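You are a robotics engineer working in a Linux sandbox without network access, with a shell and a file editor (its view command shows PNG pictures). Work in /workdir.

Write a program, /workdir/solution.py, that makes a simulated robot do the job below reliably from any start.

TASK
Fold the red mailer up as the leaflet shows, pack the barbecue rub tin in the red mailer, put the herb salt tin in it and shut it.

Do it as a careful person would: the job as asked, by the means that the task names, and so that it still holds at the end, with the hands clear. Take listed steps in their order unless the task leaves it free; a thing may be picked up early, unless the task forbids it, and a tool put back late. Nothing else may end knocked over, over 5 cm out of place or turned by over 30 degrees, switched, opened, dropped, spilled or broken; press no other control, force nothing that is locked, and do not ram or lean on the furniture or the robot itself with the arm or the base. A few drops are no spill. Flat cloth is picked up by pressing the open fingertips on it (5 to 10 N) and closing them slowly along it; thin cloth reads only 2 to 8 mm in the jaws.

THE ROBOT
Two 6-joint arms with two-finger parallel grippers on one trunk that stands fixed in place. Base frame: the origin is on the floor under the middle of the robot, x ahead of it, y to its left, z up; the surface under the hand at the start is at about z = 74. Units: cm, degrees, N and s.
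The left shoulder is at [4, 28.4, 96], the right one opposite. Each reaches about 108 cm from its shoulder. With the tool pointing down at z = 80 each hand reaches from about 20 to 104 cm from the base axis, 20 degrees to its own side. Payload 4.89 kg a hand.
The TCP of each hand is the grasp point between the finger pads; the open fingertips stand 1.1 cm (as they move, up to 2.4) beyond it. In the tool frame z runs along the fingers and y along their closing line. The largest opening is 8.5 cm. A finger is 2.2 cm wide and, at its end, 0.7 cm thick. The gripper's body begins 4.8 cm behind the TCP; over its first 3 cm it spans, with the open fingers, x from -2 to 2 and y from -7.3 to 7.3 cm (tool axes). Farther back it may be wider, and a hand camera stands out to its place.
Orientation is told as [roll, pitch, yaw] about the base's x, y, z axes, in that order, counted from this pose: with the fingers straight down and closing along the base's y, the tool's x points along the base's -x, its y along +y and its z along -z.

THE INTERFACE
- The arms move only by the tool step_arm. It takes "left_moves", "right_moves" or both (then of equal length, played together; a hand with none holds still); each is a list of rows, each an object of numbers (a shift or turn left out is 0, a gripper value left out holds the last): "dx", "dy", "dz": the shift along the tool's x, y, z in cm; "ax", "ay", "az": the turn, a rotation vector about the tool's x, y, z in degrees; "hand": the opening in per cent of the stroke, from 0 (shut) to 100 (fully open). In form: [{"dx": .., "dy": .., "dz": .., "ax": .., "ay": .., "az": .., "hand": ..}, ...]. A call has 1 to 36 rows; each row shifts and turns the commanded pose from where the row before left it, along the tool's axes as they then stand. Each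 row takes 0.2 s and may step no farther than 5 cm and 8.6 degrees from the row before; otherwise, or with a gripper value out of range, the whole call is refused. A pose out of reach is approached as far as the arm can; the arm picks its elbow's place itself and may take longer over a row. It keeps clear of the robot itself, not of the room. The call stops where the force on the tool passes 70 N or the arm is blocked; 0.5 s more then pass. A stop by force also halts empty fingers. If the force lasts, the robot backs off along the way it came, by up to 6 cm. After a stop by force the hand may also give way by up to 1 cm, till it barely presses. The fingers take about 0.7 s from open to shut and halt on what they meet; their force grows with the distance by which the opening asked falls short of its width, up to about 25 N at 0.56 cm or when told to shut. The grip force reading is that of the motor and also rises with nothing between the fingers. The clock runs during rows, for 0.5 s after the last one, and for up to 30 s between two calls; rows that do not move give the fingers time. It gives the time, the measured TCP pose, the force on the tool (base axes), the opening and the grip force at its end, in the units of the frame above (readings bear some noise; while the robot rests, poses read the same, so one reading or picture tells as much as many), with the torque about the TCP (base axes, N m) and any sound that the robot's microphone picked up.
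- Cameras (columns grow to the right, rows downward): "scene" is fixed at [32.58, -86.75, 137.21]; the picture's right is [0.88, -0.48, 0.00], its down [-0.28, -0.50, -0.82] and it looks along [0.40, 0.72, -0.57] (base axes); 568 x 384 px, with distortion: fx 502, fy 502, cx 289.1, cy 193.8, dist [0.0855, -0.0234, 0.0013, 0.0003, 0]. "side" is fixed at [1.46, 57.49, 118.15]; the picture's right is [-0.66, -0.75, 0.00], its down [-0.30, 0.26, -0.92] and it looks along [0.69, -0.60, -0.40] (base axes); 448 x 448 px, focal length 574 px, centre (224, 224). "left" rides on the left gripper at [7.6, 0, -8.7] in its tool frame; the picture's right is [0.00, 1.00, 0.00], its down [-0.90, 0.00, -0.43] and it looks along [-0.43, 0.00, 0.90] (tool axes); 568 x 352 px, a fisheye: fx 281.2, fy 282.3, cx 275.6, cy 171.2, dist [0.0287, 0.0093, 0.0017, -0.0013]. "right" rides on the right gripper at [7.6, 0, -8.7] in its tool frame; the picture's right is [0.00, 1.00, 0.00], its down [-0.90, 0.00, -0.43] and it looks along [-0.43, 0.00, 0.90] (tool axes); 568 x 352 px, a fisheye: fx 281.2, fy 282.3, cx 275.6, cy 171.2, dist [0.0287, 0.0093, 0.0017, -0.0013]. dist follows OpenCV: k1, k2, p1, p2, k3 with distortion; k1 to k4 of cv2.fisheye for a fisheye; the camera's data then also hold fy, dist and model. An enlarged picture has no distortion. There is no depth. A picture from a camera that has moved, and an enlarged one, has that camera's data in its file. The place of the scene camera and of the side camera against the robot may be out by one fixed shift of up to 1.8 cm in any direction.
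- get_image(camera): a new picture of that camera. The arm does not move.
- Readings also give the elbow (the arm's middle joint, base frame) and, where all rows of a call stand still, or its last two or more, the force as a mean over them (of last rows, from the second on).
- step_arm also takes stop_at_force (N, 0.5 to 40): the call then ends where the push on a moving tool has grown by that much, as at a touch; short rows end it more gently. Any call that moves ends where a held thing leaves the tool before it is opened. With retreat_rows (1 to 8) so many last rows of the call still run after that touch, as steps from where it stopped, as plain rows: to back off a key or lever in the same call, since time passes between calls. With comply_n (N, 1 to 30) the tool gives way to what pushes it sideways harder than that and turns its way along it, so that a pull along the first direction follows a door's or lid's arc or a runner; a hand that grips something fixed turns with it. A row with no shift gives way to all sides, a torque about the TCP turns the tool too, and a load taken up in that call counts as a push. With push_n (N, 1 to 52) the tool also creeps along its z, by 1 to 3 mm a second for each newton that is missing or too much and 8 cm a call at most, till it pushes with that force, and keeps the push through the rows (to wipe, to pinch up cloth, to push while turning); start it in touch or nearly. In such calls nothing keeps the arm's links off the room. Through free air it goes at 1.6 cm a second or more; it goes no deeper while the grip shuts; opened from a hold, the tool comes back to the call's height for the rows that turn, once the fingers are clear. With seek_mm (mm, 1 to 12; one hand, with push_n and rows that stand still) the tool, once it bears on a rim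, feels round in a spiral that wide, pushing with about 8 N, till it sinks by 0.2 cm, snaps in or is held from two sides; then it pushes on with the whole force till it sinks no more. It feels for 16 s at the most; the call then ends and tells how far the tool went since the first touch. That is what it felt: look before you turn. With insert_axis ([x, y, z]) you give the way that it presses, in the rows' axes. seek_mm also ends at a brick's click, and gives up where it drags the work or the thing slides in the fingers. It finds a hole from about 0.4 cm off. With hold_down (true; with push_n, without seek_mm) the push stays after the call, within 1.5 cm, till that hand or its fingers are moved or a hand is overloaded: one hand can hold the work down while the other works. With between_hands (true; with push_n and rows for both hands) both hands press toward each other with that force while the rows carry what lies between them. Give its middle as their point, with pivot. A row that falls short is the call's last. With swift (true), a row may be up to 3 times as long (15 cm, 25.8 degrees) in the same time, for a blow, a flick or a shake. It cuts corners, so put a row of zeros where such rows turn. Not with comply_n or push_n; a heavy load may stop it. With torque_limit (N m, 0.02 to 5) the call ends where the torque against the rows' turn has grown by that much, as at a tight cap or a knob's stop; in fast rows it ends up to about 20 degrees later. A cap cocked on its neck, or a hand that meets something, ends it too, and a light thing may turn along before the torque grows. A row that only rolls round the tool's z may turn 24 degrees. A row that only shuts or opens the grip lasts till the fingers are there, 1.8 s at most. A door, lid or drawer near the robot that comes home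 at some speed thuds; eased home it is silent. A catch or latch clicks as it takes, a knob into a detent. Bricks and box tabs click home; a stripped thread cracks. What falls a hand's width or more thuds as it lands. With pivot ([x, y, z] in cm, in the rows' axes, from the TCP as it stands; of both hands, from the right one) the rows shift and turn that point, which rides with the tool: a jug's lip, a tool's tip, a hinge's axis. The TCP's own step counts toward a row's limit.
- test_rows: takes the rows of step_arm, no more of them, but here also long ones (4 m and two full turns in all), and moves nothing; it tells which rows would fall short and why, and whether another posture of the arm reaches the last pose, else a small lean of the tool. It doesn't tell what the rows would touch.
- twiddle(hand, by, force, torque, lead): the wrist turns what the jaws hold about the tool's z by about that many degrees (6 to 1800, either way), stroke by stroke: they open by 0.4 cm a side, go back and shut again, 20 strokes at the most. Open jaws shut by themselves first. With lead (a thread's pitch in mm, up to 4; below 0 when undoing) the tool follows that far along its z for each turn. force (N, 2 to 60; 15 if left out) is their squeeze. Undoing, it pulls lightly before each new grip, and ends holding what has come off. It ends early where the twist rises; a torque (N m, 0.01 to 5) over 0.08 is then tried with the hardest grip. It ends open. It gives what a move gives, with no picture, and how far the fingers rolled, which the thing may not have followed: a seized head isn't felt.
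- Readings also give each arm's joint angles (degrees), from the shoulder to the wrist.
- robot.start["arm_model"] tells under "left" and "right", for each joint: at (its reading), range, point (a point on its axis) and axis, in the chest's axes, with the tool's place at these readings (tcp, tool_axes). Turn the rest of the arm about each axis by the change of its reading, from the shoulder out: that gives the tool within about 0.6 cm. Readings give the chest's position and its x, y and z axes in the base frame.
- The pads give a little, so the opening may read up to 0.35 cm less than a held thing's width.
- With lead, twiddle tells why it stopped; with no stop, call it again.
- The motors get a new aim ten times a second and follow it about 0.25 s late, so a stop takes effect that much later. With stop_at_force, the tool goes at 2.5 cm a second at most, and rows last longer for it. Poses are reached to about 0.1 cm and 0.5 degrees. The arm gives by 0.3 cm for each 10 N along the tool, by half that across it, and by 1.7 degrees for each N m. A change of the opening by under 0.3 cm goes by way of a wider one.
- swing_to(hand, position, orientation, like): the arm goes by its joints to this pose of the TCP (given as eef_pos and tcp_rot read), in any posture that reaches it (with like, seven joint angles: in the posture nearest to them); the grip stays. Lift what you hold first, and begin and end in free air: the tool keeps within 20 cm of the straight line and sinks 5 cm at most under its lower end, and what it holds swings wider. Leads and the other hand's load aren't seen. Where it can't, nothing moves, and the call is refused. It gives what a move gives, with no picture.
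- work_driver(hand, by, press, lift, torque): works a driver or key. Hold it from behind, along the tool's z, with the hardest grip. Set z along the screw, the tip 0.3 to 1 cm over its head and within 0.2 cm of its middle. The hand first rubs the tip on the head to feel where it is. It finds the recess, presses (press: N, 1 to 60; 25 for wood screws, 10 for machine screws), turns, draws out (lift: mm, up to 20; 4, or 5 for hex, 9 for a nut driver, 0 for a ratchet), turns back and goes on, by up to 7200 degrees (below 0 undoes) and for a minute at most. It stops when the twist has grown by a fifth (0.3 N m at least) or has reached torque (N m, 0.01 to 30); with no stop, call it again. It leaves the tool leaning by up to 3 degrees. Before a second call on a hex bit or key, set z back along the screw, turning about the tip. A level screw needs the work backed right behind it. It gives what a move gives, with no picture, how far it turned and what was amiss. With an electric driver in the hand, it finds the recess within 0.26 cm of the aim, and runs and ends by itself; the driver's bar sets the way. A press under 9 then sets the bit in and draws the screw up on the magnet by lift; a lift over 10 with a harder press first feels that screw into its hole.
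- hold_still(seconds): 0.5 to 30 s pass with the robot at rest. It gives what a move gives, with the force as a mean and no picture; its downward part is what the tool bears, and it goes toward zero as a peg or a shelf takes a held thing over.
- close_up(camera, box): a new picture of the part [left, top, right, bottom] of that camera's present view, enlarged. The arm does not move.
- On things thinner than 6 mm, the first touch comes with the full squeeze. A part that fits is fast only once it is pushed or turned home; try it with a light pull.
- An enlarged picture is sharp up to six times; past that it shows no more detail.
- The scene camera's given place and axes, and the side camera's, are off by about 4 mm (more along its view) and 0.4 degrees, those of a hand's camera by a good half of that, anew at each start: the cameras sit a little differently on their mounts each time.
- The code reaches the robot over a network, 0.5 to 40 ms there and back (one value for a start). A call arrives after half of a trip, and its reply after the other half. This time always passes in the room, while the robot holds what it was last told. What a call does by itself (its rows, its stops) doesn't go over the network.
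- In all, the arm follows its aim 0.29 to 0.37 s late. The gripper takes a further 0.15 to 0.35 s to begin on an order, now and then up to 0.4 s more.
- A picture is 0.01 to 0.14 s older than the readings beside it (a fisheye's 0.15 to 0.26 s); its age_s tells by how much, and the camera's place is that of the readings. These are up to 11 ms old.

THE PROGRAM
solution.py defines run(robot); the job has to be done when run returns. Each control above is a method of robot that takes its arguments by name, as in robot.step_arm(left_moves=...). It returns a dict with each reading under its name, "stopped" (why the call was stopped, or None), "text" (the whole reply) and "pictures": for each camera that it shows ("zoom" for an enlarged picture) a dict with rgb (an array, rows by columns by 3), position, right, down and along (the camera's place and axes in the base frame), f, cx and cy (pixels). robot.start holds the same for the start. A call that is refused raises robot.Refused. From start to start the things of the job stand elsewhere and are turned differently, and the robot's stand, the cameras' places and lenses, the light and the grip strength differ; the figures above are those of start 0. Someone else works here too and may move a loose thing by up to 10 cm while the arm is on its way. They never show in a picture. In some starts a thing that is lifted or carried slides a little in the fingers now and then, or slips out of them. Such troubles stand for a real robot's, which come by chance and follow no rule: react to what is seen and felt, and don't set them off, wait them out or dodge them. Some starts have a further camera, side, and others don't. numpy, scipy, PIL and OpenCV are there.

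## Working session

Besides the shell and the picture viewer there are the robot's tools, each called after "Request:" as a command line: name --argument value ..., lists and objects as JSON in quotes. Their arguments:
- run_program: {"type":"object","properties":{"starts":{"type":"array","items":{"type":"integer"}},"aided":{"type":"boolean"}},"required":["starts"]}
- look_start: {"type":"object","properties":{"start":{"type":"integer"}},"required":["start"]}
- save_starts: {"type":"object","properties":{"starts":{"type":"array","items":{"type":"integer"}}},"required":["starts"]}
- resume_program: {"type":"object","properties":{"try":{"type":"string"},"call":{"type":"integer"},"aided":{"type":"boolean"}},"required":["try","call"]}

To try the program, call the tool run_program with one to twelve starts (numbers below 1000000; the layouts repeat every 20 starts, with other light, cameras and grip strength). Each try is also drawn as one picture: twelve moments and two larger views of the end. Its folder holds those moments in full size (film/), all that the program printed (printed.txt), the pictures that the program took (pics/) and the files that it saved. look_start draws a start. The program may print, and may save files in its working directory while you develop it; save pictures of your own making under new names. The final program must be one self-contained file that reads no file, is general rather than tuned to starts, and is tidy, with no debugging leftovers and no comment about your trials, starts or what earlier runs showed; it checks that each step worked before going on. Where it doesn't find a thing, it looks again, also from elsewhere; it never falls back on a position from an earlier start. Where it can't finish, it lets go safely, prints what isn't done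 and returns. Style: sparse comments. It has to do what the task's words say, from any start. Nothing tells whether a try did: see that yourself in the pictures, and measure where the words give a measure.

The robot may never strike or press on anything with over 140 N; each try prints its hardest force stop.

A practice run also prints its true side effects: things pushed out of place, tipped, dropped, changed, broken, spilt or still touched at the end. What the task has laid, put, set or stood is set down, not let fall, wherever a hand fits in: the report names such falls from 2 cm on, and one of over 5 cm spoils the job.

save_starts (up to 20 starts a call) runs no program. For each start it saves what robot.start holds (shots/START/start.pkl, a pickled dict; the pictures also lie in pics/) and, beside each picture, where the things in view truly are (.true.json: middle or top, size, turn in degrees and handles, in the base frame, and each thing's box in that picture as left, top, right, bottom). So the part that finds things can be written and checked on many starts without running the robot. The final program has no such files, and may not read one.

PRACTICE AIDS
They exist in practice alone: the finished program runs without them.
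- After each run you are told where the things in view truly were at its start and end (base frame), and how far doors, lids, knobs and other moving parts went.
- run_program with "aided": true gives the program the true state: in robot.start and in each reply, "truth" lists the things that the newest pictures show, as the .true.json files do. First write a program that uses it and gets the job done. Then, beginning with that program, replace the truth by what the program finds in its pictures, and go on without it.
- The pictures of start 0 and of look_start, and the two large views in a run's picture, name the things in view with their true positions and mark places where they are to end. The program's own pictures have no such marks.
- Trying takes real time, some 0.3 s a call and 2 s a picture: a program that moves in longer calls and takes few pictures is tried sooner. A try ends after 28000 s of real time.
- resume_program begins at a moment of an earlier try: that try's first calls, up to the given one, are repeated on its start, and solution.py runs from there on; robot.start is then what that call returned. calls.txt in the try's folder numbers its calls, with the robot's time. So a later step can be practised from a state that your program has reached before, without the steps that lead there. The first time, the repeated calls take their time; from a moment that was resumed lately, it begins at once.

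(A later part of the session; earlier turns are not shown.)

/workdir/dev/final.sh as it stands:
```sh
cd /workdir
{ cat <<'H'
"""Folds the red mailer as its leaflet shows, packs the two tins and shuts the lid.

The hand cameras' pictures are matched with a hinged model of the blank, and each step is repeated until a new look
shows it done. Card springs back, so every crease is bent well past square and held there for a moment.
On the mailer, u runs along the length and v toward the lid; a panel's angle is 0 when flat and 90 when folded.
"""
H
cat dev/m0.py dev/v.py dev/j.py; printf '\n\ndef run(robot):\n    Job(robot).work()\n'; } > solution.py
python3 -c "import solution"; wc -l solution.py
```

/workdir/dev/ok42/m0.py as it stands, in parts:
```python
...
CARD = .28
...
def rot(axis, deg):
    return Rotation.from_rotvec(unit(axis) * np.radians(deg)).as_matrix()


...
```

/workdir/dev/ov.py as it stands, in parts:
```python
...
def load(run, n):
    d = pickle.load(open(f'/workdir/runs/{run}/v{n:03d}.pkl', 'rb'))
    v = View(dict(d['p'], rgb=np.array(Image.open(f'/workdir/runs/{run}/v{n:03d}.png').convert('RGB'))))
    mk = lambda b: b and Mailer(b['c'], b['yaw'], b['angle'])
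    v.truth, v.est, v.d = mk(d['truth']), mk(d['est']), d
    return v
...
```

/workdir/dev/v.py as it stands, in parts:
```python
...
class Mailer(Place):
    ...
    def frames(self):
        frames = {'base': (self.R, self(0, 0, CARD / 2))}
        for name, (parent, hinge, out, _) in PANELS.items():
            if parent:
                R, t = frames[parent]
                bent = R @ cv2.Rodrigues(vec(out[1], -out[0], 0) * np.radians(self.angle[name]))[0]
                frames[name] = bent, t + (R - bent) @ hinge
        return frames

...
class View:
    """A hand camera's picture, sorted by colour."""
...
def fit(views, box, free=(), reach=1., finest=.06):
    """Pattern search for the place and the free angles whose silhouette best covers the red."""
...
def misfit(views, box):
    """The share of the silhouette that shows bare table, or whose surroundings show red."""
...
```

View /workdir/runs/048_start13000/film.png

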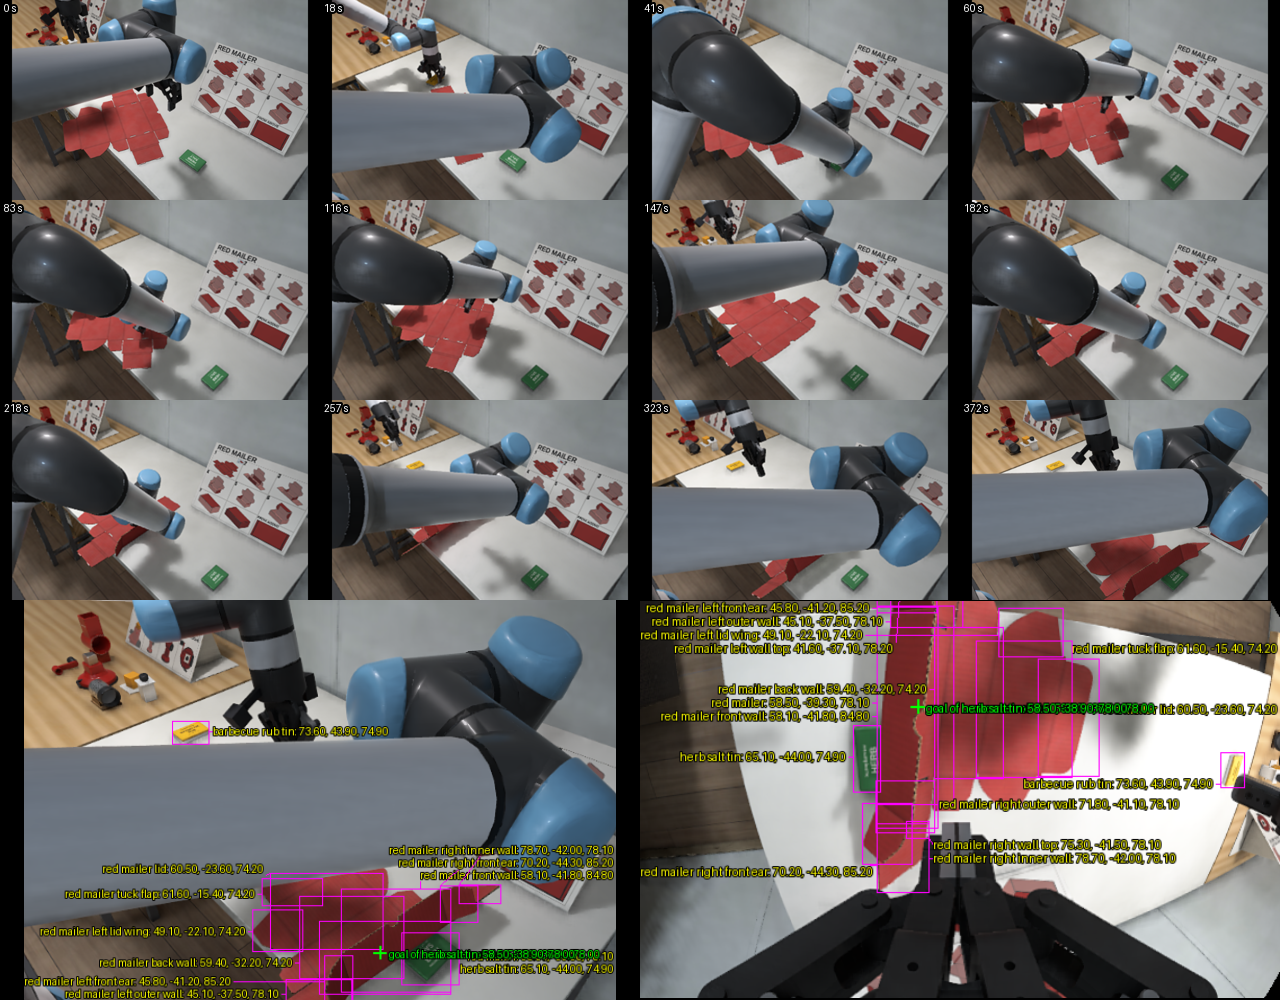

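View /workdir/runs/048_start15006/film.png

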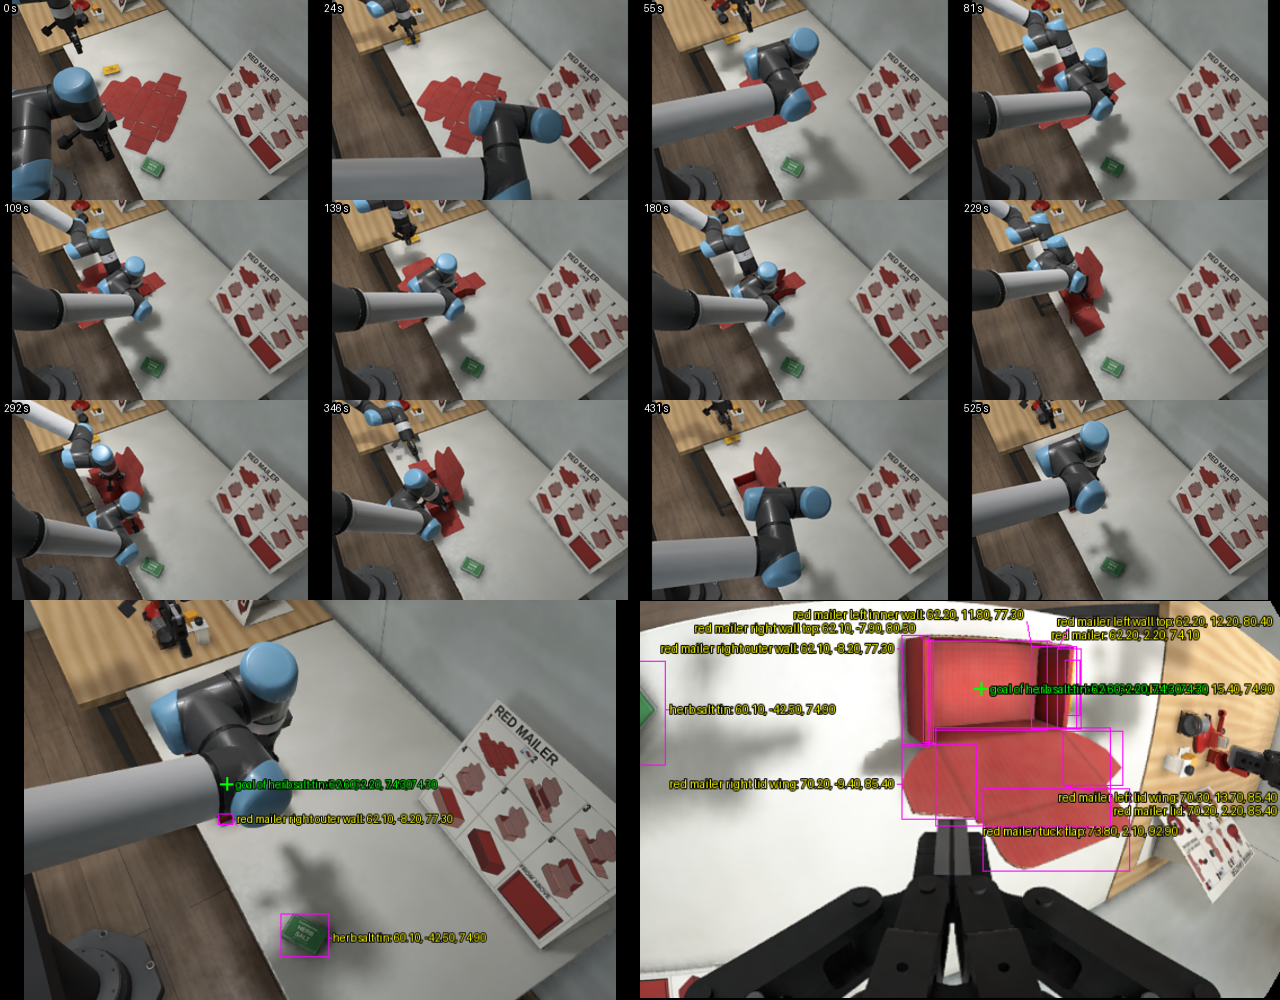

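```bash
cd /workdir; cat > dev/pics.py <<'E'
import sys, glob
from PIL import Image, ImageDraw
d=sys.argv[1]; ns=[int(a) for a in sys.argv[2:]]
W,H=426,264
im=Image.new('RGB',(4*W,((len(ns)+3)//4)*H))
for i,n in enumerate(ns):
    f=(glob.glob(f'runs/{d}/pics/{n:03d}_*.png') or glob.glob(f'runs/{d}/v{n:03d}.png'))[0]
    p=Image.open(f).resize((W,H)); ImageDraw.Draw(p).text((4,4),f.split("/")[-1],fill=(0,0,255)); im.paste(p,(i%4*W,i//4*H))
im.save('/tmp/chk.png')
E
python3 dev/pics.py 048_start13000 133 135 158 159 162 163 181 182; sed -n 108,130p runs/048_start13000/calls.txt | tr '\n' ';'; cp /tmp/chk.png /tmp/chk1.png; python3 dev/pics.py 048_start15006 240 245 250 251 257 259 273 275; echo; sed -n 200,232p runs/048_start15006/calls.txt | tr '\n' ';'
```

```text
108 210.6 s step_arm;109 210.6 s get_image;110 211.7 s step_arm;111 212.7 s step_arm;112 214.2 s step_arm;113 218.5 s step_arm;114 220.6 s step_arm;115 224.2 s step_arm;116 227.7 s hold_still;117 229.3 s step_arm;118 231.0 s step_arm;119 232.1 s step_arm;120 233.4 s step_arm;121 236.5 s step_arm;122 239.2 s step_arm;123 241.8 s step_arm;124 244.4 s step_arm;125 245.5 s step_arm;126 247.2 s step_arm;127 248.5 s step_arm;128 253.1 s step_arm;129 253.2 s get_image;130 253.3 s get_image;
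200 431.3 s get_image;201 432.9 s step_arm;202 432.9 s get_image;203 433.9 s step_arm;204 435.6 s step_arm;205 437.8 s step_arm;206 440.7 s step_arm;207 440.7 s get_image;208 443.9 s step_arm;209 445.8 s step_arm;210 446.8 s step_arm;211 450.3 s step_arm;212 450.3 s get_image;213 450.4 s get_image;214 453.3 s step_arm;215 453.3 s get_image;216 453.4 s get_image;217 456.6 s step_arm;218 456.6 s get_image;219 458.2 s step_arm;220 458.2 s get_image;221 459.2 s step_arm;222 460.9 s step_arm;223 467.1 s step_arm;224 470.0 s step_arm;225 471.1 s step_arm;226 474.5 s step_arm;227 474.6 s get_image;228 474.7 s get_image;229 477.3 s step_arm;230 477.3 s get_image;231 477.4 s get_image;232 480.8 s step_arm;
```

View /tmp/chk1.png

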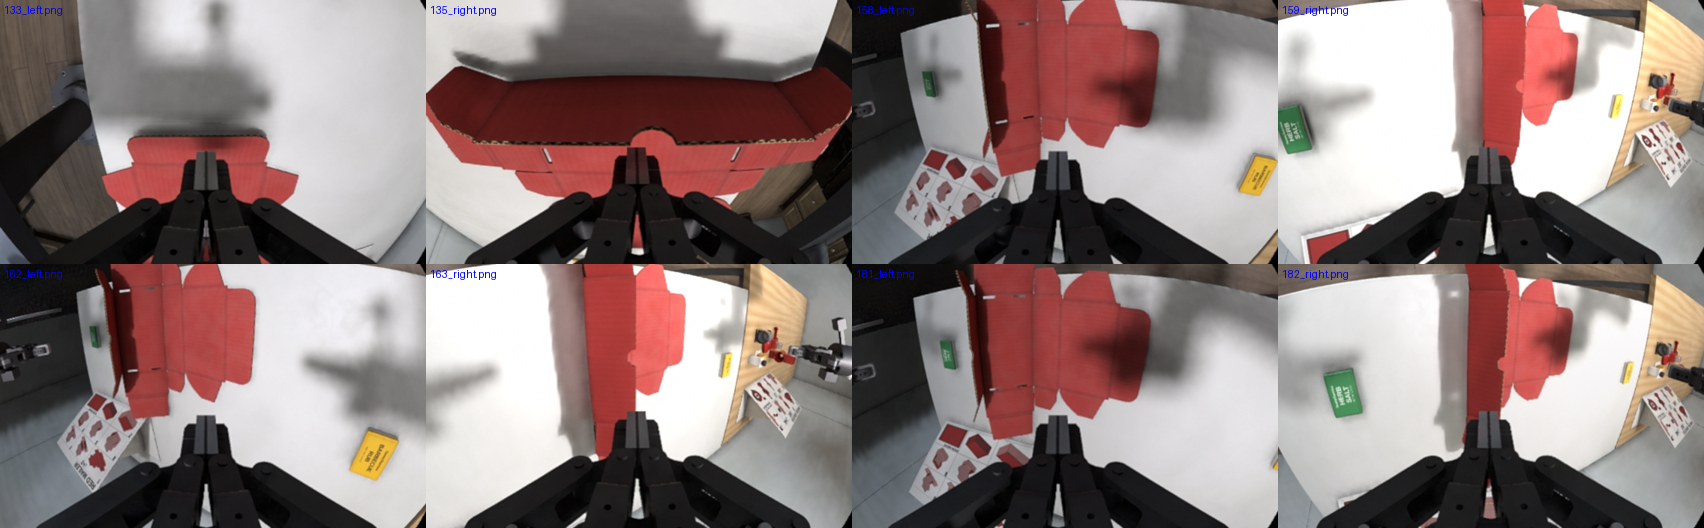

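View /tmp/chk.png

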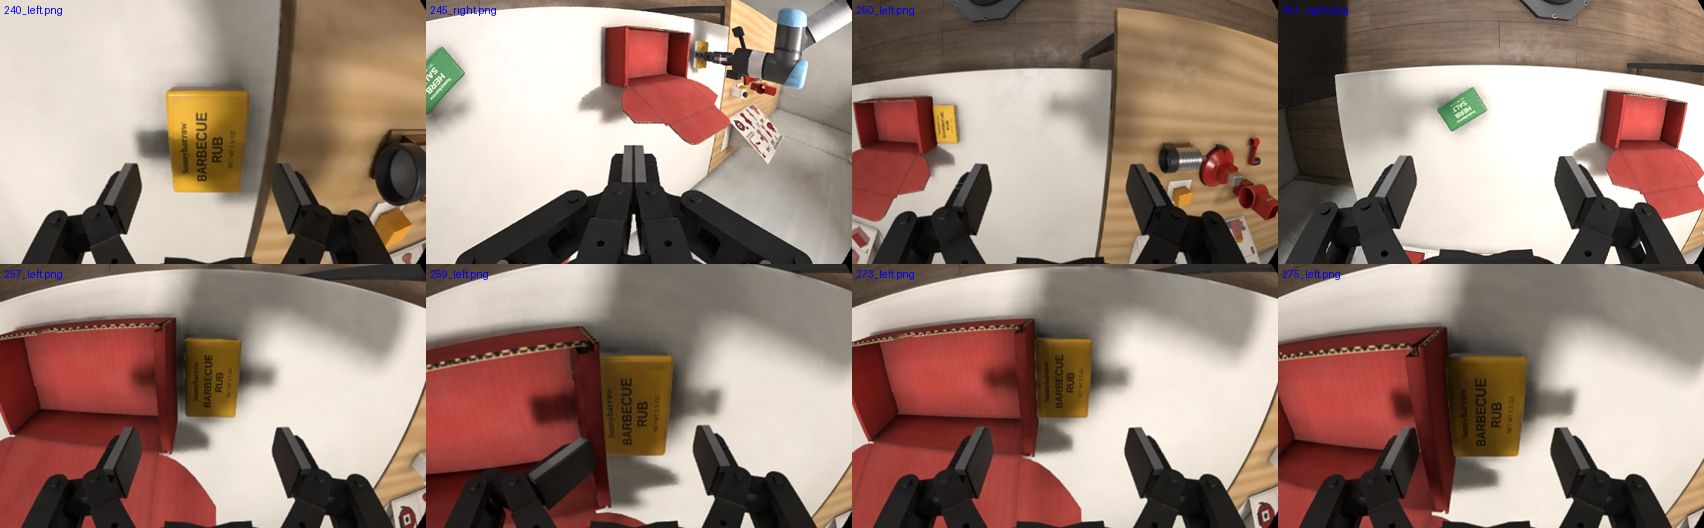

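```bash
cd /workdir; cat > solution.py <<'E'
def run(robot):
    print(robot.start['stopped'])
    print('\n'.join(l for l in robot.start['text'].splitlines() if any(w in l for w in ('pos:', 'rot', 'force', 'press', 'heard', 'width')) and 'chest' not in l))
E
ls runs/048_start13000/film
```

```text
00_0s.png
01_18s.png
02_41s.png
03_60s.png
04_83s.png
05_116s.png
06_147s.png
07_182s.png
08_218s.png
09_257s.png
10_323s.png
11_372s.png
```

Request:
resume_program --try "048_start13000" --call 122

```text
start 13000: the program ran to its end; ended at 208 s after 0 calls; force stops 1, the hardest at 70 N; side effects: none; picture: runs/049_start13000/film.png
truly, at the start (base frame, cm): red mailer middle [63.5, -1.7, 74.1], turned 67.0 degrees; barbecue rub tin middle [73.7, 25.8, 74.9], turned 17.0 degrees; red mailer inside top [63.1, -1.6, 74.3], turned 67.0 degrees; herb salt tin middle [64.8, -34.4, 74.9], turned 94.0 degrees; red mailer left inner wall middle [55.5, -20.5, 74.1], turned to 0.0 degrees (shut 90.0, open 0.0); red mailer left wall top middle [56.9, -17.4, 74.1], turned to 0.0 degrees (shut 90.0, open 0.0); red mailer left outer wall middle [58.2, -14.2, 74.1], turned to -0.0 degrees (shut 90.0, open 0.0); red mailer left front ear middle [66.6, -16.6, 74.1], turned to -0.0 degrees (shut 90.0, open 0.0); red mailer left back ear middle [50.6, -9.9, 74.1], turned to 0.0 degrees (shut 90.0, open 0.0); red mailer right lid wing middle [51.9, 15.7, 74.1], turned to 0.0 degrees (shut 90.0, open 0.0); red mailer right back ear middle [60.3, 13.2, 74.1], turned to 0.0 degrees (shut 90.0, open 0.0); red mailer lid middle [47.4, 5.1, 74.1], turned to -0.0 degrees (shut 90.0, open 0.0); red mailer back wall middle [55.3, 1.7, 74.1], turned to -0.0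 degrees (shut 90.0, open 0.0); red mailer right outer wall middle [68.7, 10.7, 74.1], turned to -0.0 degrees (shut 90.0, open 0.0); red mailer tuck flap middle [39.8, 8.3, 74.1], turned to -0.0 degrees (shut 90.0, open 0.0); red mailer right wall top middle [70.1, 13.9, 74.1], turned to 0.0 degrees (shut 90.0, open 0.0)
truly, at the end (base frame, cm): red mailer middle [62.5, -10.1, 74.2], turned 10.0 degrees; barbecue rub tin middle [73.6, 43.9, 74.9], turned -1.0 degrees; red mailer inside top [62.5, -9.7, 74.3], turned 10.0 degrees; herb salt tin middle [65.2, -44.0, 74.9], turned -180.0 degrees
truly, parts that move: red mailer left inner wall turns from 90 (shut) to 0 (open) degrees: 0 at the start, 0 to 0 on the way, -0 at the end; red mailer left wall top turns from 90 (shut) to 0 (open) degrees: 0 at the start, 0 to 0 on the way, -0 at the end; red mailer left outer wall turns from 90 (shut) to 0 (open) degrees: -0 at the start, -0 to 0.2 on the way, 0.2 at the end; red mailer left front ear turns from 90 (shut) to 0 (open) degrees: -0 at the start, -0 to -0 on the way, 0 at the end; red mailer left back ear turns from 90 (shut) to 0 (open) degrees: 0 at the start, 0 to 0.2 on the way, 0.2 at the end; red mailer right lid wing turns from 90 (shut) to 0 (open) degrees: 0 at the start, 0 to 0.1 on the way, 0.1 at the end; red mailer right back ear turns from 90 (shut) to 0 (open) degrees: 0 at the start, 0 to 0.3 on the way, 0.3 at the end; red mailer lid turns from 90 (shut) to 0 (open) degrees: -0 at the start, -0.1 to 0.1 on the way, -0 at the end
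None
left_eef_pos: [22.54, -3.46, 114.47]
left_tcp_rot: [32.3, -42.4, -167.9]
left_wrist_force: [0.7, -0.5, -0.4]
left_grip_width: 0.01
left_gripper_force: 33.9
right_eef_pos: [50.94, 7.83, 124.68]
right_tcp_rot: [10.2, -2.6, -144.6]
right_wrist_force: [-0.4, 0.7, -0.5]
right_still pressing with: 30
right_grip_width: 0.0
right_gripper_force: 30.8
```

```bash
cd /workdir; cp dev/final_a.py solution.py; ls runs | grep -E '^04[0-3]' | tr '\n' ' '; echo; awk '/## raise the back wall/{f=1} f{print} /look/{if(f){exit}}' runs/040_start22/log.txt | cut -c1-170; echo; for d in runs/04[012]_*; do echo "$d $(grep -E '^ [0-9]+ [0-9]+s back_wall' $d/log.txt | sed -n '3p' | cut -d' ' -f5- | cut -c1-120)"; done
```

```text
040_start22 040_start23 040_start24 040_start25 040_start27 040_start29 040_start30 040_start32 040_start33 040_start35 040_start36 040_start39 041_start24 041_start25 041_start29 041_start35 041_start37 041_start38 042_start40 042_start41 042_start46 042_start48 042_start51 042_start54 042_start55 042_start57 043_start14 043_start54 043_start74 
## raise the back wall
 65 113s approach:494<hold:502   l0.02 r0.00
# 66 moved? False 0.25 0.002
 67 114s hold:503<back_wall:654   l0.02 r0.00
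 68 115s hold:504<back_wall:654   l0.02 r0.00
 69 117s hold:505<back_wall:654   l0.02[-6  2 26] r0.00
 70 118s pry:591<pry:1056   l0.02[-5  2 26] r0.00
 71 119s pry:592<pry:1056   l0.02[-6  2 27] r0.00
 72 120s pry:593<pry:1056   l0.02[-3  3 26] r0.00[ -2 -12   4]
 73 123s pry:596<pry:1056 (46.6, 4.1, 178.0) t=17.7 l0.02[-3  3 27] r0.00
 74 125s pry:597<pry:1056   l0.02[-5  4 26] r0.00
# 75 pry mis 0.008 [46.5   4.16] 177.9 err [-0.1   0.06] -0.1 f=93(90) t=19(18) Lfe=-26(-24) Rfe=-24(-24)
 76 128s approach:494<hold:502   l0.02 r0.00
# 77 moved? False 0.18 0.009
 78 129s hold:503<back_wall:657   l0.02 r0.00
 79 130s hold:504<back_wall:657  f=87.6 l0.02 r0.00
 80 132s hold:505<back_wall:657   l0.02[-7  1 28] r0.00
 81 136s lift_lid:639<back_wall:659  t=19.8 l0.02[-6  0 30] r3.48
 82 138s pinch:508<lift_lid:640 (46.6, 4.0, 178.0) l=2.6 t=35.8 l0.02[-5  0 29] r0.30[2 8 0]
 83 141s lift_lid:641<back_wall:659 (46.6, 3.9, 177.0) b=100.0 l=4.7 t=-18.1 l0.02[-5 -3 31] r0.31[ 9 -4 -5]
 84 145s lift_lid:642<back_wall:659 (46.6, 4.0, 177.0)  l0.02[-6 -2 30] r0.31[ 8 -4 -5]
 85 146s lift_lid:643<back_wall:659 (46.6, 3.9, 177.0) b=55.8 l=2.0 t=5.7 l0.02[-5 -1 32] r0.31[ 1  5 -6]
 86 148s withdraw:518<lift_lid:645  t=3.2 l0.02[-4 -1 28] r2.98
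 87 149s withdraw:519<lift_lid:645  b=49.5 l=0.9 l0.02[-3 -2 29] r2.98
 88 151s lift_lid:646<back_wall:659 (46.6, 4.0, 177.0)  l0.02[-4 -1 29] r0.00
 89 154s back_wall:661<act:1064   l0.02[-4 -1 32] r0.00
 90 156s back_wall:662<act:1064  b=63.0 l0.02[-5 -1 31] r0.00
 91 160s back_wall:663<act:1064 (46.7, 4.0, 177.0) f=86.5 b=143.3 l=-47.1 t=1.9 Lbe=-16.0 Rbe=-16.0 l0.02[-3  2 29] r0.00[ -4 -18  13]
 92 168s back_wall:664<act:1064 (46.7, 4.1, 177.0) b=145.4 l=-50.3 Lbe=-24.7 Rbe=-24.7 l0.02[-3  2 30] r0.00[ -3 -11   9]
 93 173s back_wall:666<act:1064  b=80.5 l=-25.7 Lbe=-10.5 Rbe=-10.5 l0.02[-3  2 31] r0.00
 94 174s withdraw:519<back_wall:668   l0.02 r0.00
 95 178s views_from:432<look:470   l0.02 r0.00

runs/040_start22 (46.7, 4.0, 177.0) f=86.5 b=143.3 l=-47.1 t=1.9 Lbe=-16.0 Rbe=-16.0 l0.02[-3  2 29] r0.00[ -4 -18  13]
runs/040_start23 (49.4, 4.1, 176.0) f=86.4 b=141.5 l=-44.3 t=0.6 Lbe=-12.0 Lo=0.1 Rbe=-12.0 Ro=0.1 l0.02[-1  6 31] r0.00[ -5 -16  11]
runs/040_start24 (65.0, -5.7, -3.0) b=142.0 l=-45.4 Lbe=-13.1 Rbe=-13.1 l0.00[-2 17 11] r0.01[-4 -4 30]
runs/040_start25 (62.1, 6.3, 177.0) b=140.6 l=-45.5 Lbe=-10.2 Rbe=-10.2 l0.00[-4 -2 29] r0.00[ -4 -13  12]
runs/040_start27  f=88.8 b=140.8 l=-44.9 Lbe=-10.5 Rbe=-10.5 l0.02[-4  2 29] r0.00[ -3 -14  12]
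runs/040_start29 (60.7, 7.7, -171.0) f=98.6 b=137.1 l=-45.1 t=0.9 Lbe=-2.4 Lo=0.1 Rbe=-2.3 Ro=0.0 l0.00[ 1 -3 28] r0.00[  1 -10  12]
runs/040_start30  b=141.3 l=-45.2 Lbe=-11.5 Rbe=-11.5 l0.00[-3  0 28] r0.01[ -2 -13  13]
runs/040_start32 (60.4, -5.7, 2.0) b=141.2 l=-43.6 t=2.2 Lbe=-11.6 Rbe=-11.6 l0.00[-5 16 10] r0.02[-4 -1 29]
runs/040_start33 (54.7, -5.9, -3.0) b=140.3 l=-43.0 Lbe=-9.6 Rbe=-9.6 l0.02[-2 13 12] r0.00[-3  0 31]
runs/040_start35 (55.8, -8.0, 2.0) b=142.3 l=-45.1 t=2.1 Lbe=-13.8 Rbe=-13.8 l0.00[-2 17 11] r0.00[-3 -3 28]
runs/040_start36 (51.0, -6.0, 1.0) f=97.5 b=138.7 l=-47.2 t=2.3 Lbe=-3.6 Rbe=-3.7 Ro=0.0 l0.00[-5 14 13] r0.00[ 1  1 29]
runs/040_start39 (65.0, 5.9, 178.0) b=141.7 l=-45.7 Lbe=-12.5 Rbe=-12.5 l0.00[-5  1 30] r0.00[ -4 -16  11]
runs/041_start24 (65.1, -5.9, -3.0) f=86.9 b=142.2 l=-45.7 Lbe=-13.5 Rbe=-13.5 l0.00[-3 16 11] r0.01[-6 -3 30]
runs/041_start25 (62.0, 6.4, 177.0) f=87.7 b=139.6 l=-42.1 Lbe=-8.3 Rbe=-8.3 l0.02[-1 -2 30] r0.01[ -6 -12  11]
runs/041_start29 (60.3, 8.1, -177.0) f=95.8 b=138.2 l=-45.3 t=-0.0 Lbe=-3.3 Lo=0.1 Rbe=-3.3 Ro=0.0 l0.01[ 1  0 30] r0.00[ -2 -14  10]
runs/041_start35 (55.3, -8.0, 4.0) f=98.7 b=135.3 l=-42.8 t=1.9 Lbe=-1.3 Lo=0.5 Rbe=-1.3 l0.02[ 1  9 11] r0.01[-1  2 28]
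runs/041_start37  b=140.6 l=-44.2 Lbe=-10.2 Rbe=-10.2 l0.00[ 0 14 11] r0.02[-4  0 29]
runs/041_start38  b=141.4 l=-44.7 Lbe=-11.9 Rbe=-11.9 l0.00[-3  2 28] r0.00[ -4 -15  11]
runs/042_start40 (61.8, -6.1, 2.0) b=141.9 l=-44.9 t=2.5 Lbe=-13.1 Rbe=-13.1 l0.02[-4 16 11] r0.00[-4 -3 30]
runs/042_start41  b=143.2 l=-44.8 t=1.6 Lbe=-16.2 Lo=0.0 Rbe=-16.2 l0.00[-4  5 30] r0.00[ -5 -17  11]
runs/042_start46 (65.6, -4.4, 3.0) b=141.5 l=-45.5 Lbe=-12.4 Rbe=-12.4 l0.00[-4 15 12] r0.00[-2 -1 28]
runs/042_start48 (61.8, 6.1, -168.0) b=142.3 l=-46.1 Lbe=-14.0 Rbe=-14.0 l0.02[-4  3 31] r0.00[ -1 -17  12]
runs/042_start51  b=139.8 l=-42.1 Lbe=-8.6 Rbe=-8.6 l0.00[-3  0 29] r0.00[ -1 -13  11]
runs/042_start54 (57.2, 4.4, 177.0) b=141.9 l=-45.6 Lbe=-13.1 Rbe=-13.1 Ro=0.1 l0.00[-3  3 30] r0.00[ -4 -17  10]
runs/042_start55  b=141.2 l=-44.3 Lbe=-11.7 Rbe=-11.7 l0.00[-1 15 10] r0.02[-4 -2 31]
runs/042_start57 (50.1, -5.5, -13.0) b=142.9 l=-47.3 Lbe=-14.9 Rbe=-14.9 l0.00[ 1 17 12] r0.01[-2 -2 28]
```

```bash
cd /workdir; python3 - <<'E'
from PIL import Image
a=[Image.open(f'runs/048_start13000/film/{n}.png') for n in ('07_182s','08_218s','09_257s')]
print(a[0].size)
im=Image.new('RGB',(sum(i.size[0] for i in a),a[0].size[1]))
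x=0
for i in a: im.paste(i,(x,0)); x+=i.size[0]
im.save('/tmp/chk.png')
E
cat dev/run.py; cat dev/sum.sh; python3 - <<'E'
import json
for n in ('133_left','135_right','158_left','159_right'):
    j=json.load(open(f'/workdir/runs/048_start13000/pics/{n}.json')); print(n,{k:j[k] for k in ('position','along') if k in j})
E
```

```text
(640, 400)


def run(robot):
    Dev(Spy(robot)).work()
for d in "$@"; do echo "== $d"; grep -E '^## |  !|moved\? True|short by' $d/log.txt | cut -c1-130 | uniq -c | awk '$1>1 || /FAILED|!|True|short by/ || seen[$0]++'; grep -E ' look ' $d/log.txt | awk '{for(i=1;i<NF;i++) if($i=="mis" && $(i+1)>m) m=$(i+1)} END{print "max mis", m}'; done
133_left {'position': [61.19, 33.62, 97.01], 'along': [0.0063, -0.4414, -0.8973]}
135_right {'position': [61.53, -18.34, 86.92], 'along': [-0.0028, 0.6874, -0.7262]}
158_left {'position': [52.98, 18.6, 111.6], 'along': [0.4298, -0.3846, -0.8169]}
159_right {'position': [53.1, -23.7, 111.72], 'along': [0.4314, 0.3796, -0.8184]}
```

View /tmp/chk.png

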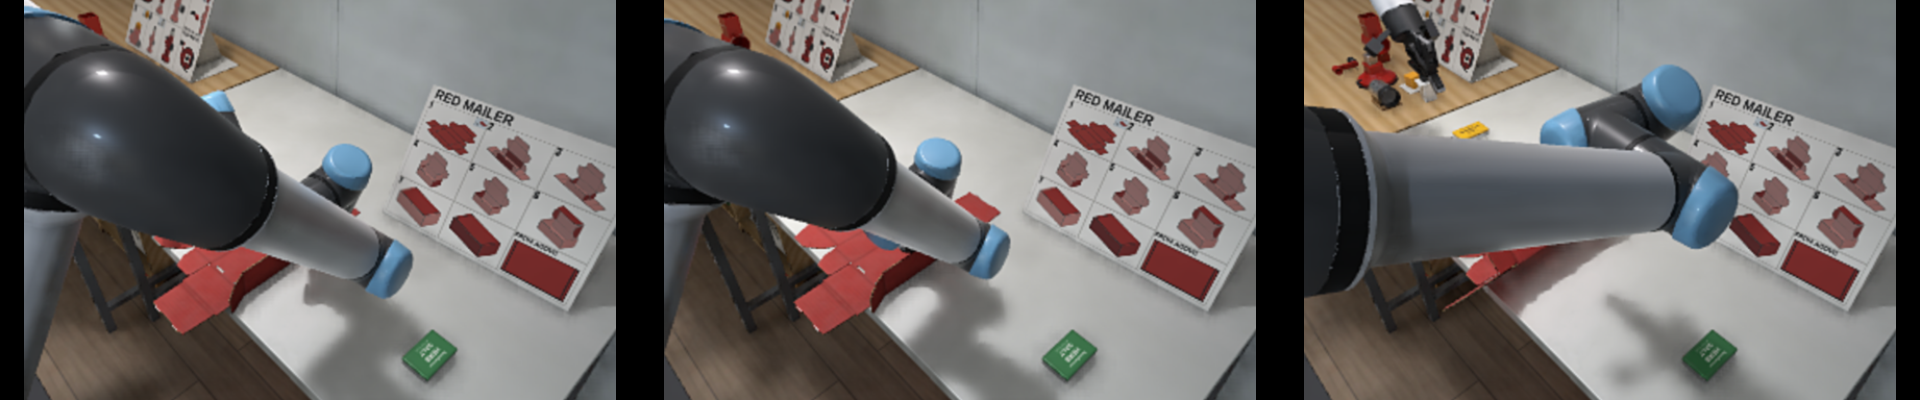

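```bash
cd /workdir; cat > dev/seq.py <<'E'
import sys,re
for d in sys.argv[1:]:
    s=''.join({'step_arm':'s','get_image':'I'}.get(l.split()[3],'H') for l in open(d+'/calls.txt'))
    for a,b in (('sIsIsssssssIsII','park '),('sIssssIIsIssssII','drag drag '),('sIssssssHssssssHssssII','ears '),('sIsssssssssssssssssssssssII','side '),('sIsIssssIssssssssIsII','pack1 '),('sIsIssssIssssIsII','pack2 '),('sIssssssHssssssII','wing '),('sIsssHssssII','tuck '),('sIssssssHsHsII','shut '),('sIsssssHsHsII','shut '),('sIssssssssIssHssII','front '),('sIssssssssIsIssssssHsssssssHsssII','back '),('sIssssssII','turn '),('sIssssII','drag '),('sIIIIsII','')):
        s=s.replace(a,' '+b.upper().replace('I','i').replace('H','h'))
    print(d[5:], re.sub(' +',' ',s))
E
python3 dev/seq.py runs/048_*; grep -l "held thing left" runs/0[34]*/log.txt | wc -l; grep -H -B1 "  ! .*held thing left" runs/0[34]*/log.txt | grep -A1 carry | cut -c1-150
```

```text
048_start13000  PARK PARK DRAG DRAG DRAG DRAG DRAG FRONT sIssssssssIsIssssssHssssssssssssIIsIIsIIsIssssIsssssIIsIIsIIsIssssIsssssIIsIIsIIsIssssIsssssIIsIIsII
048_start14001  PARK PARK DRAG FRONT BACK TURN EARS EARS SiDE sIssssssssssssssssssssssssII PACK1 PACK2 WiNG WiNG TUCK ShUT 
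048_start15006  PARK DRAG DRAG FRONT BACK TURN EARS EARS SiDE SiDE sIsIsss DRAG sIIsI TURN sIIsI TURN sIIsI TURN sII
048_start16008  PARK PARK DRAG DRAG DRAG DRAG DRAG DRAG FRONT BACK TURN EARS EARS sIssssssssssssssssssssssssII SiDE PACK1 sIsI PACK2 WiNG WiNG TUCK ShUT 
048_start17011  PARK PARK DRAG DRAG FRONT BACK TURN EARS EARS SiDE SiDE PACK1 sIsI PACK2 WiNG WiNG TUCK ShUT 
048_start18014  PARK DRAG DRAG sIssssssssIsssssIssHssII BACK TURN EARS EARS SiDE SiDE PACK1 PACK2 WiNG WiNG TUCK ShUT 
048_start19015  PARK DRAG DRAG sIssssssssIsssssIssHssIIsIssssssssIsssssIsIssssssHsssssssHsssII TURN EARS EARS SiDE SiDE PACK1 sIsIsssssssIIsII PACK2 WiNG WiNG TUCK ShUT 
048_start20017  PARK PARK DRAG DRAG DRAG DRAG DRAG DRAG FRONT BACK TURN EARS EARS SiDE SiDE PACK1 PACK2 WiNG WiNG TUCK ShUT 
048_start21003  PARK PARK DRAG FRONT BACK TURN EARS EARS SiDE SiDE PACK1 PACK2 WiNG WiNG TUCK ShUT 
048_start22019  PARK PARK DRAG DRAG sIssssssssIsssssIsssssIssHssIIsIssssssssIsssssIsIssssssHsssssssHsssII TURN EARS EARS SiDE SiDE PACK1 PACK2 WiNG WiNG TUCK sIsssssssHsHsII
29
runs/033_start4/log.txt- 27 47s carry:791<park:817   l0.00 r0.00[-2  1  7]
runs/033_start4/log.txt:  ! 27 stopped in row 9 (right hand): the held thing left the tool; the commanded pose is now the measured one
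--
runs/040_start22/log.txt- 205 413s carry:804<pack:844   l0.01 r0.00
runs/040_start22/log.txt:  ! 205 stopped in row 11 (left hand): the held thing left the tool; the commanded pose is now the measured one
--
runs/042_start54/log.txt- 16 24s carry:821<park:847   l0.03 r0.03
runs/042_start54/log.txt:  ! 16 stopped in row 11 (right hand): the held thing left the tool; the commanded pose is now the measured one
--
runs/043_start74/log.txt- 16 22s carry:821<park:847   l0.00 r0.02
runs/043_start74/log.txt:  ! 16 stopped in row 10 (right hand): the held thing left the tool; the commanded pose is now the measured one
```

```bash
cd /workdir; mkdir -p dev/ok48; cp dev/m0.py dev/v.py dev/j.py dev/ok48/; python3 - <<'E'
import re
p='dev/v.py'; s=open(p).read()
old="""        frames = {'base': (self.R, self(0, 0, CARD / 2))}
"""
new="""        R = self.R @ rot(X, -self.angle['base'])
        frames = {'base': (R, self(0, 5.66, CARD / 2) - 5.66 * R[:, 1])}
"""
assert old in s
open(p,'w').write(s.replace(old,new))
E
sh dev/final.sh; cat runs/048_start13000/pics/158_left.json; cat dev/ov.py | head -30; cat > /tmp/t1.py <<'E'
import sys, json, glob; sys.path.insert(0,'/workdir')
from solution import *
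from PIL import Image
np.set_printoptions(precision=2,suppress=True)
def V(d,n):
    f=glob.glob(f'/workdir/runs/{d}/pics/{n:03d}_*.png')[0]; j=json.load(open(f[:-3]+'json'))
    p={k:(np.array(v) if isinstance(v,list) else v) for k,v in j.items()}; p['rgb']=np.array(Image.open(f).convert('RGB'))
    return View(p)
if __name__=='__main__':
    d='048_start13000'
    b=Mailer((60,-6),0); b.angle.update({'front':88,('front ear',-1):-25,('front ear',1):-25})
    vs=[V(d,119),V(d,120)]; b,_=fit(vs,b,['front','lid','tuck'],2); print(b.c,b.yaw,misfit(vs,b),{k:round(v) for k,v in b.angle.items() if abs(v)>1})
    for ns in ((158,159),(181,182)):
        vs=[V(d,n) for n in ns]; g=Mailer(b.c,b.yaw,b.angle); g.angle.update(base=45,back=45)
        g=fit(vs,g,(),4,1)[0]; g,_=fit(vs,g,['base','back','front','lid','tuck'],2); print(g.c,g.yaw,misfit(vs,g),{k:round(v) for k,v in g.angle.items() if abs(v)>1})
E
python3 /tmp/t1.py
```

```text
1008 solution.py
{"position": [52.98, 18.6, 111.6], "right": [0.0035, 0.9055, -0.4244], "down": [0.9029, 0.1795, 0.3905], "along": [0.4298, -0.3846, -0.8169], "f": 281.2, "cx": 275.6, "cy": 171.2, "fy": 282.3, "dist": [0.0287, 0.0093, 0.0017, -0.0013], "model": "fisheye", "age_s": 0.185}import sys, pickle
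sys.path.insert(0, '/workdir')
from solution import *
from PIL import Image
def load(run, n):
    d = pickle.load(open(f'/workdir/runs/{run}/v{n:03d}.pkl', 'rb'))
    v = View(dict(d['p'], rgb=np.array(Image.open(f'/workdir/runs/{run}/v{n:03d}.png').convert('RGB'))))
    mk = lambda b: b and Mailer(b['c'], b['yaw'], b['angle'])
    v.truth, v.est, v.d = mk(d['truth']), mk(d['est']), d
    return v
def draw(v, box, ev=False):
    im = np.ascontiguousarray(v.picture['rgb'])
    if ev: im = np.uint8(np.dstack([v.red, v.pale, v.pale]) * 200)
    im = cv2.resize(im, None, fx=1.25, fy=1.25)
    if box:
        for p in box.polygons()[1::2]: cv2.polylines(im, [np.int32((v.project(p) + .1) * 1.25 * 16)], True, (0, 255, 0), 1, cv2.LINE_AA, 4)
    return im
def sheet(ims):
    ims = ims + [0 * ims[0]] * (len(ims) % 2)
    Image.fromarray(np.vstack([np.hstack(ims[i:i + 2]) for i in range(0, len(ims), 2)])).save('/workdir/pics/m.png')
if __name__ == '__main__':
    vs = [load(sys.argv[1], int(n)) for n in sys.argv[2:]]
    sheet([i for v in vs for i in (draw(v, None), draw(v, v.truth, True))])
[60.5  -5.56 74.  ] 0.1875 0.0015568987 {'front': 91, 'tuck': -2, ('front ear', -1): -25, ('front ear', 1): -25}
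[60.44 -9.19 74.  ] 0.1875 0.0029613099 {'base': 50, 'front': 109, 'back': 50, 'tuck': -1, ('front ear', -1): -25, ('front ear', 1): -25}
[ 60.   -20.81  74.  ] -2.4375 0.02130769 {'base': 49, 'front': 134, 'back': 49, ('front ear', -1): -25, ('front ear', 1): -25}
```

```bash
cd /workdir; grep -H -B1 "  ! " runs/03[3-9]*/log.txt runs/04[0-3]*/log.txt | grep -v "^--" | paste - - | grep -v "held thing left" | sed 's/runs\///g; s/\/log.txt//g' | cut -c1-330; echo; grep -H -B1 "  ! .*held thing left" runs/04[0-3]*/log.txt | grep -v "^--" | paste - - | awk '{print $4}' | sed 's/:[0-9]*//g' | sort | uniq -c
```

```text
033_start10- 26 43s drag:555<act:1047 (56.3, -4.2, -137.0)  l0.85[ 1 -2  3] r0.04	033_start10:  ! 26 stopped in row 8 (left hand): the force on the tool passed its limit at 70 N (the readings are from after the stop); the
033_start10- 38 62s drag:555<act:1047 (55.1, 0.2, -150.0)  l0.00 r0.01	033_start10:  ! 38 stopped in row 8 (left hand): the force on the tool passed its limit at 70 N (the readings are from after the stop); the
033_start17- 141 242s withdraw:515<lift_lid:642 (50.6, -5.8, -8.0) t=4 l3.00 r0.01[-1 -2  3]	033_start17:  ! 141 stopped in row 1 (right hand): the force on the tool passed its limit at 70 N (the readings are from after the stop); th
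033_start7- 216 447s side_wall:746<act:1047 (58.9, 0.0, -89.0) Lo=37 Lt=53 Li=71 l3.76[ 2 -1  7] r0.27	033_start7:  ! 216 stopped in row 4 (left hand): the force on the tool passed its limit at 74 N (the readings are from after the stop); the
036_start17- 11 14s run:1080<<module>:74 (55.8, -7.4, -77.0)  l1.14[ 0 -2  5] r0.00	036_start17:  ! 11 stopped in row 2 (left hand): the force on the tool passed its limit at 70 N (the readings are from after the stop); the
037_start14- 26 43s drag:558<act:1058 (57.5, 10.5, -171.0)  l0.00 r0.00[ 1 -1  3]	037_start14:  ! 26 stopped in row 9 (left hand): the force on the tool passed its limit at 70 N (the readings are from after the stop); the
042_start54- 44 68s drag:569<act:1081 (56.8, 4.6, 177.0)  l0.00[0 2 4] r0.00	042_start54:  ! 44 stopped in row 14 (left hand): the force on the tool passed its limit at 70 N (the readings are from after the stop); th

      1 carry<pack
      2 carry<park
     13 shut<act
      1 side_wall<act
      1 withdraw<back_off
```

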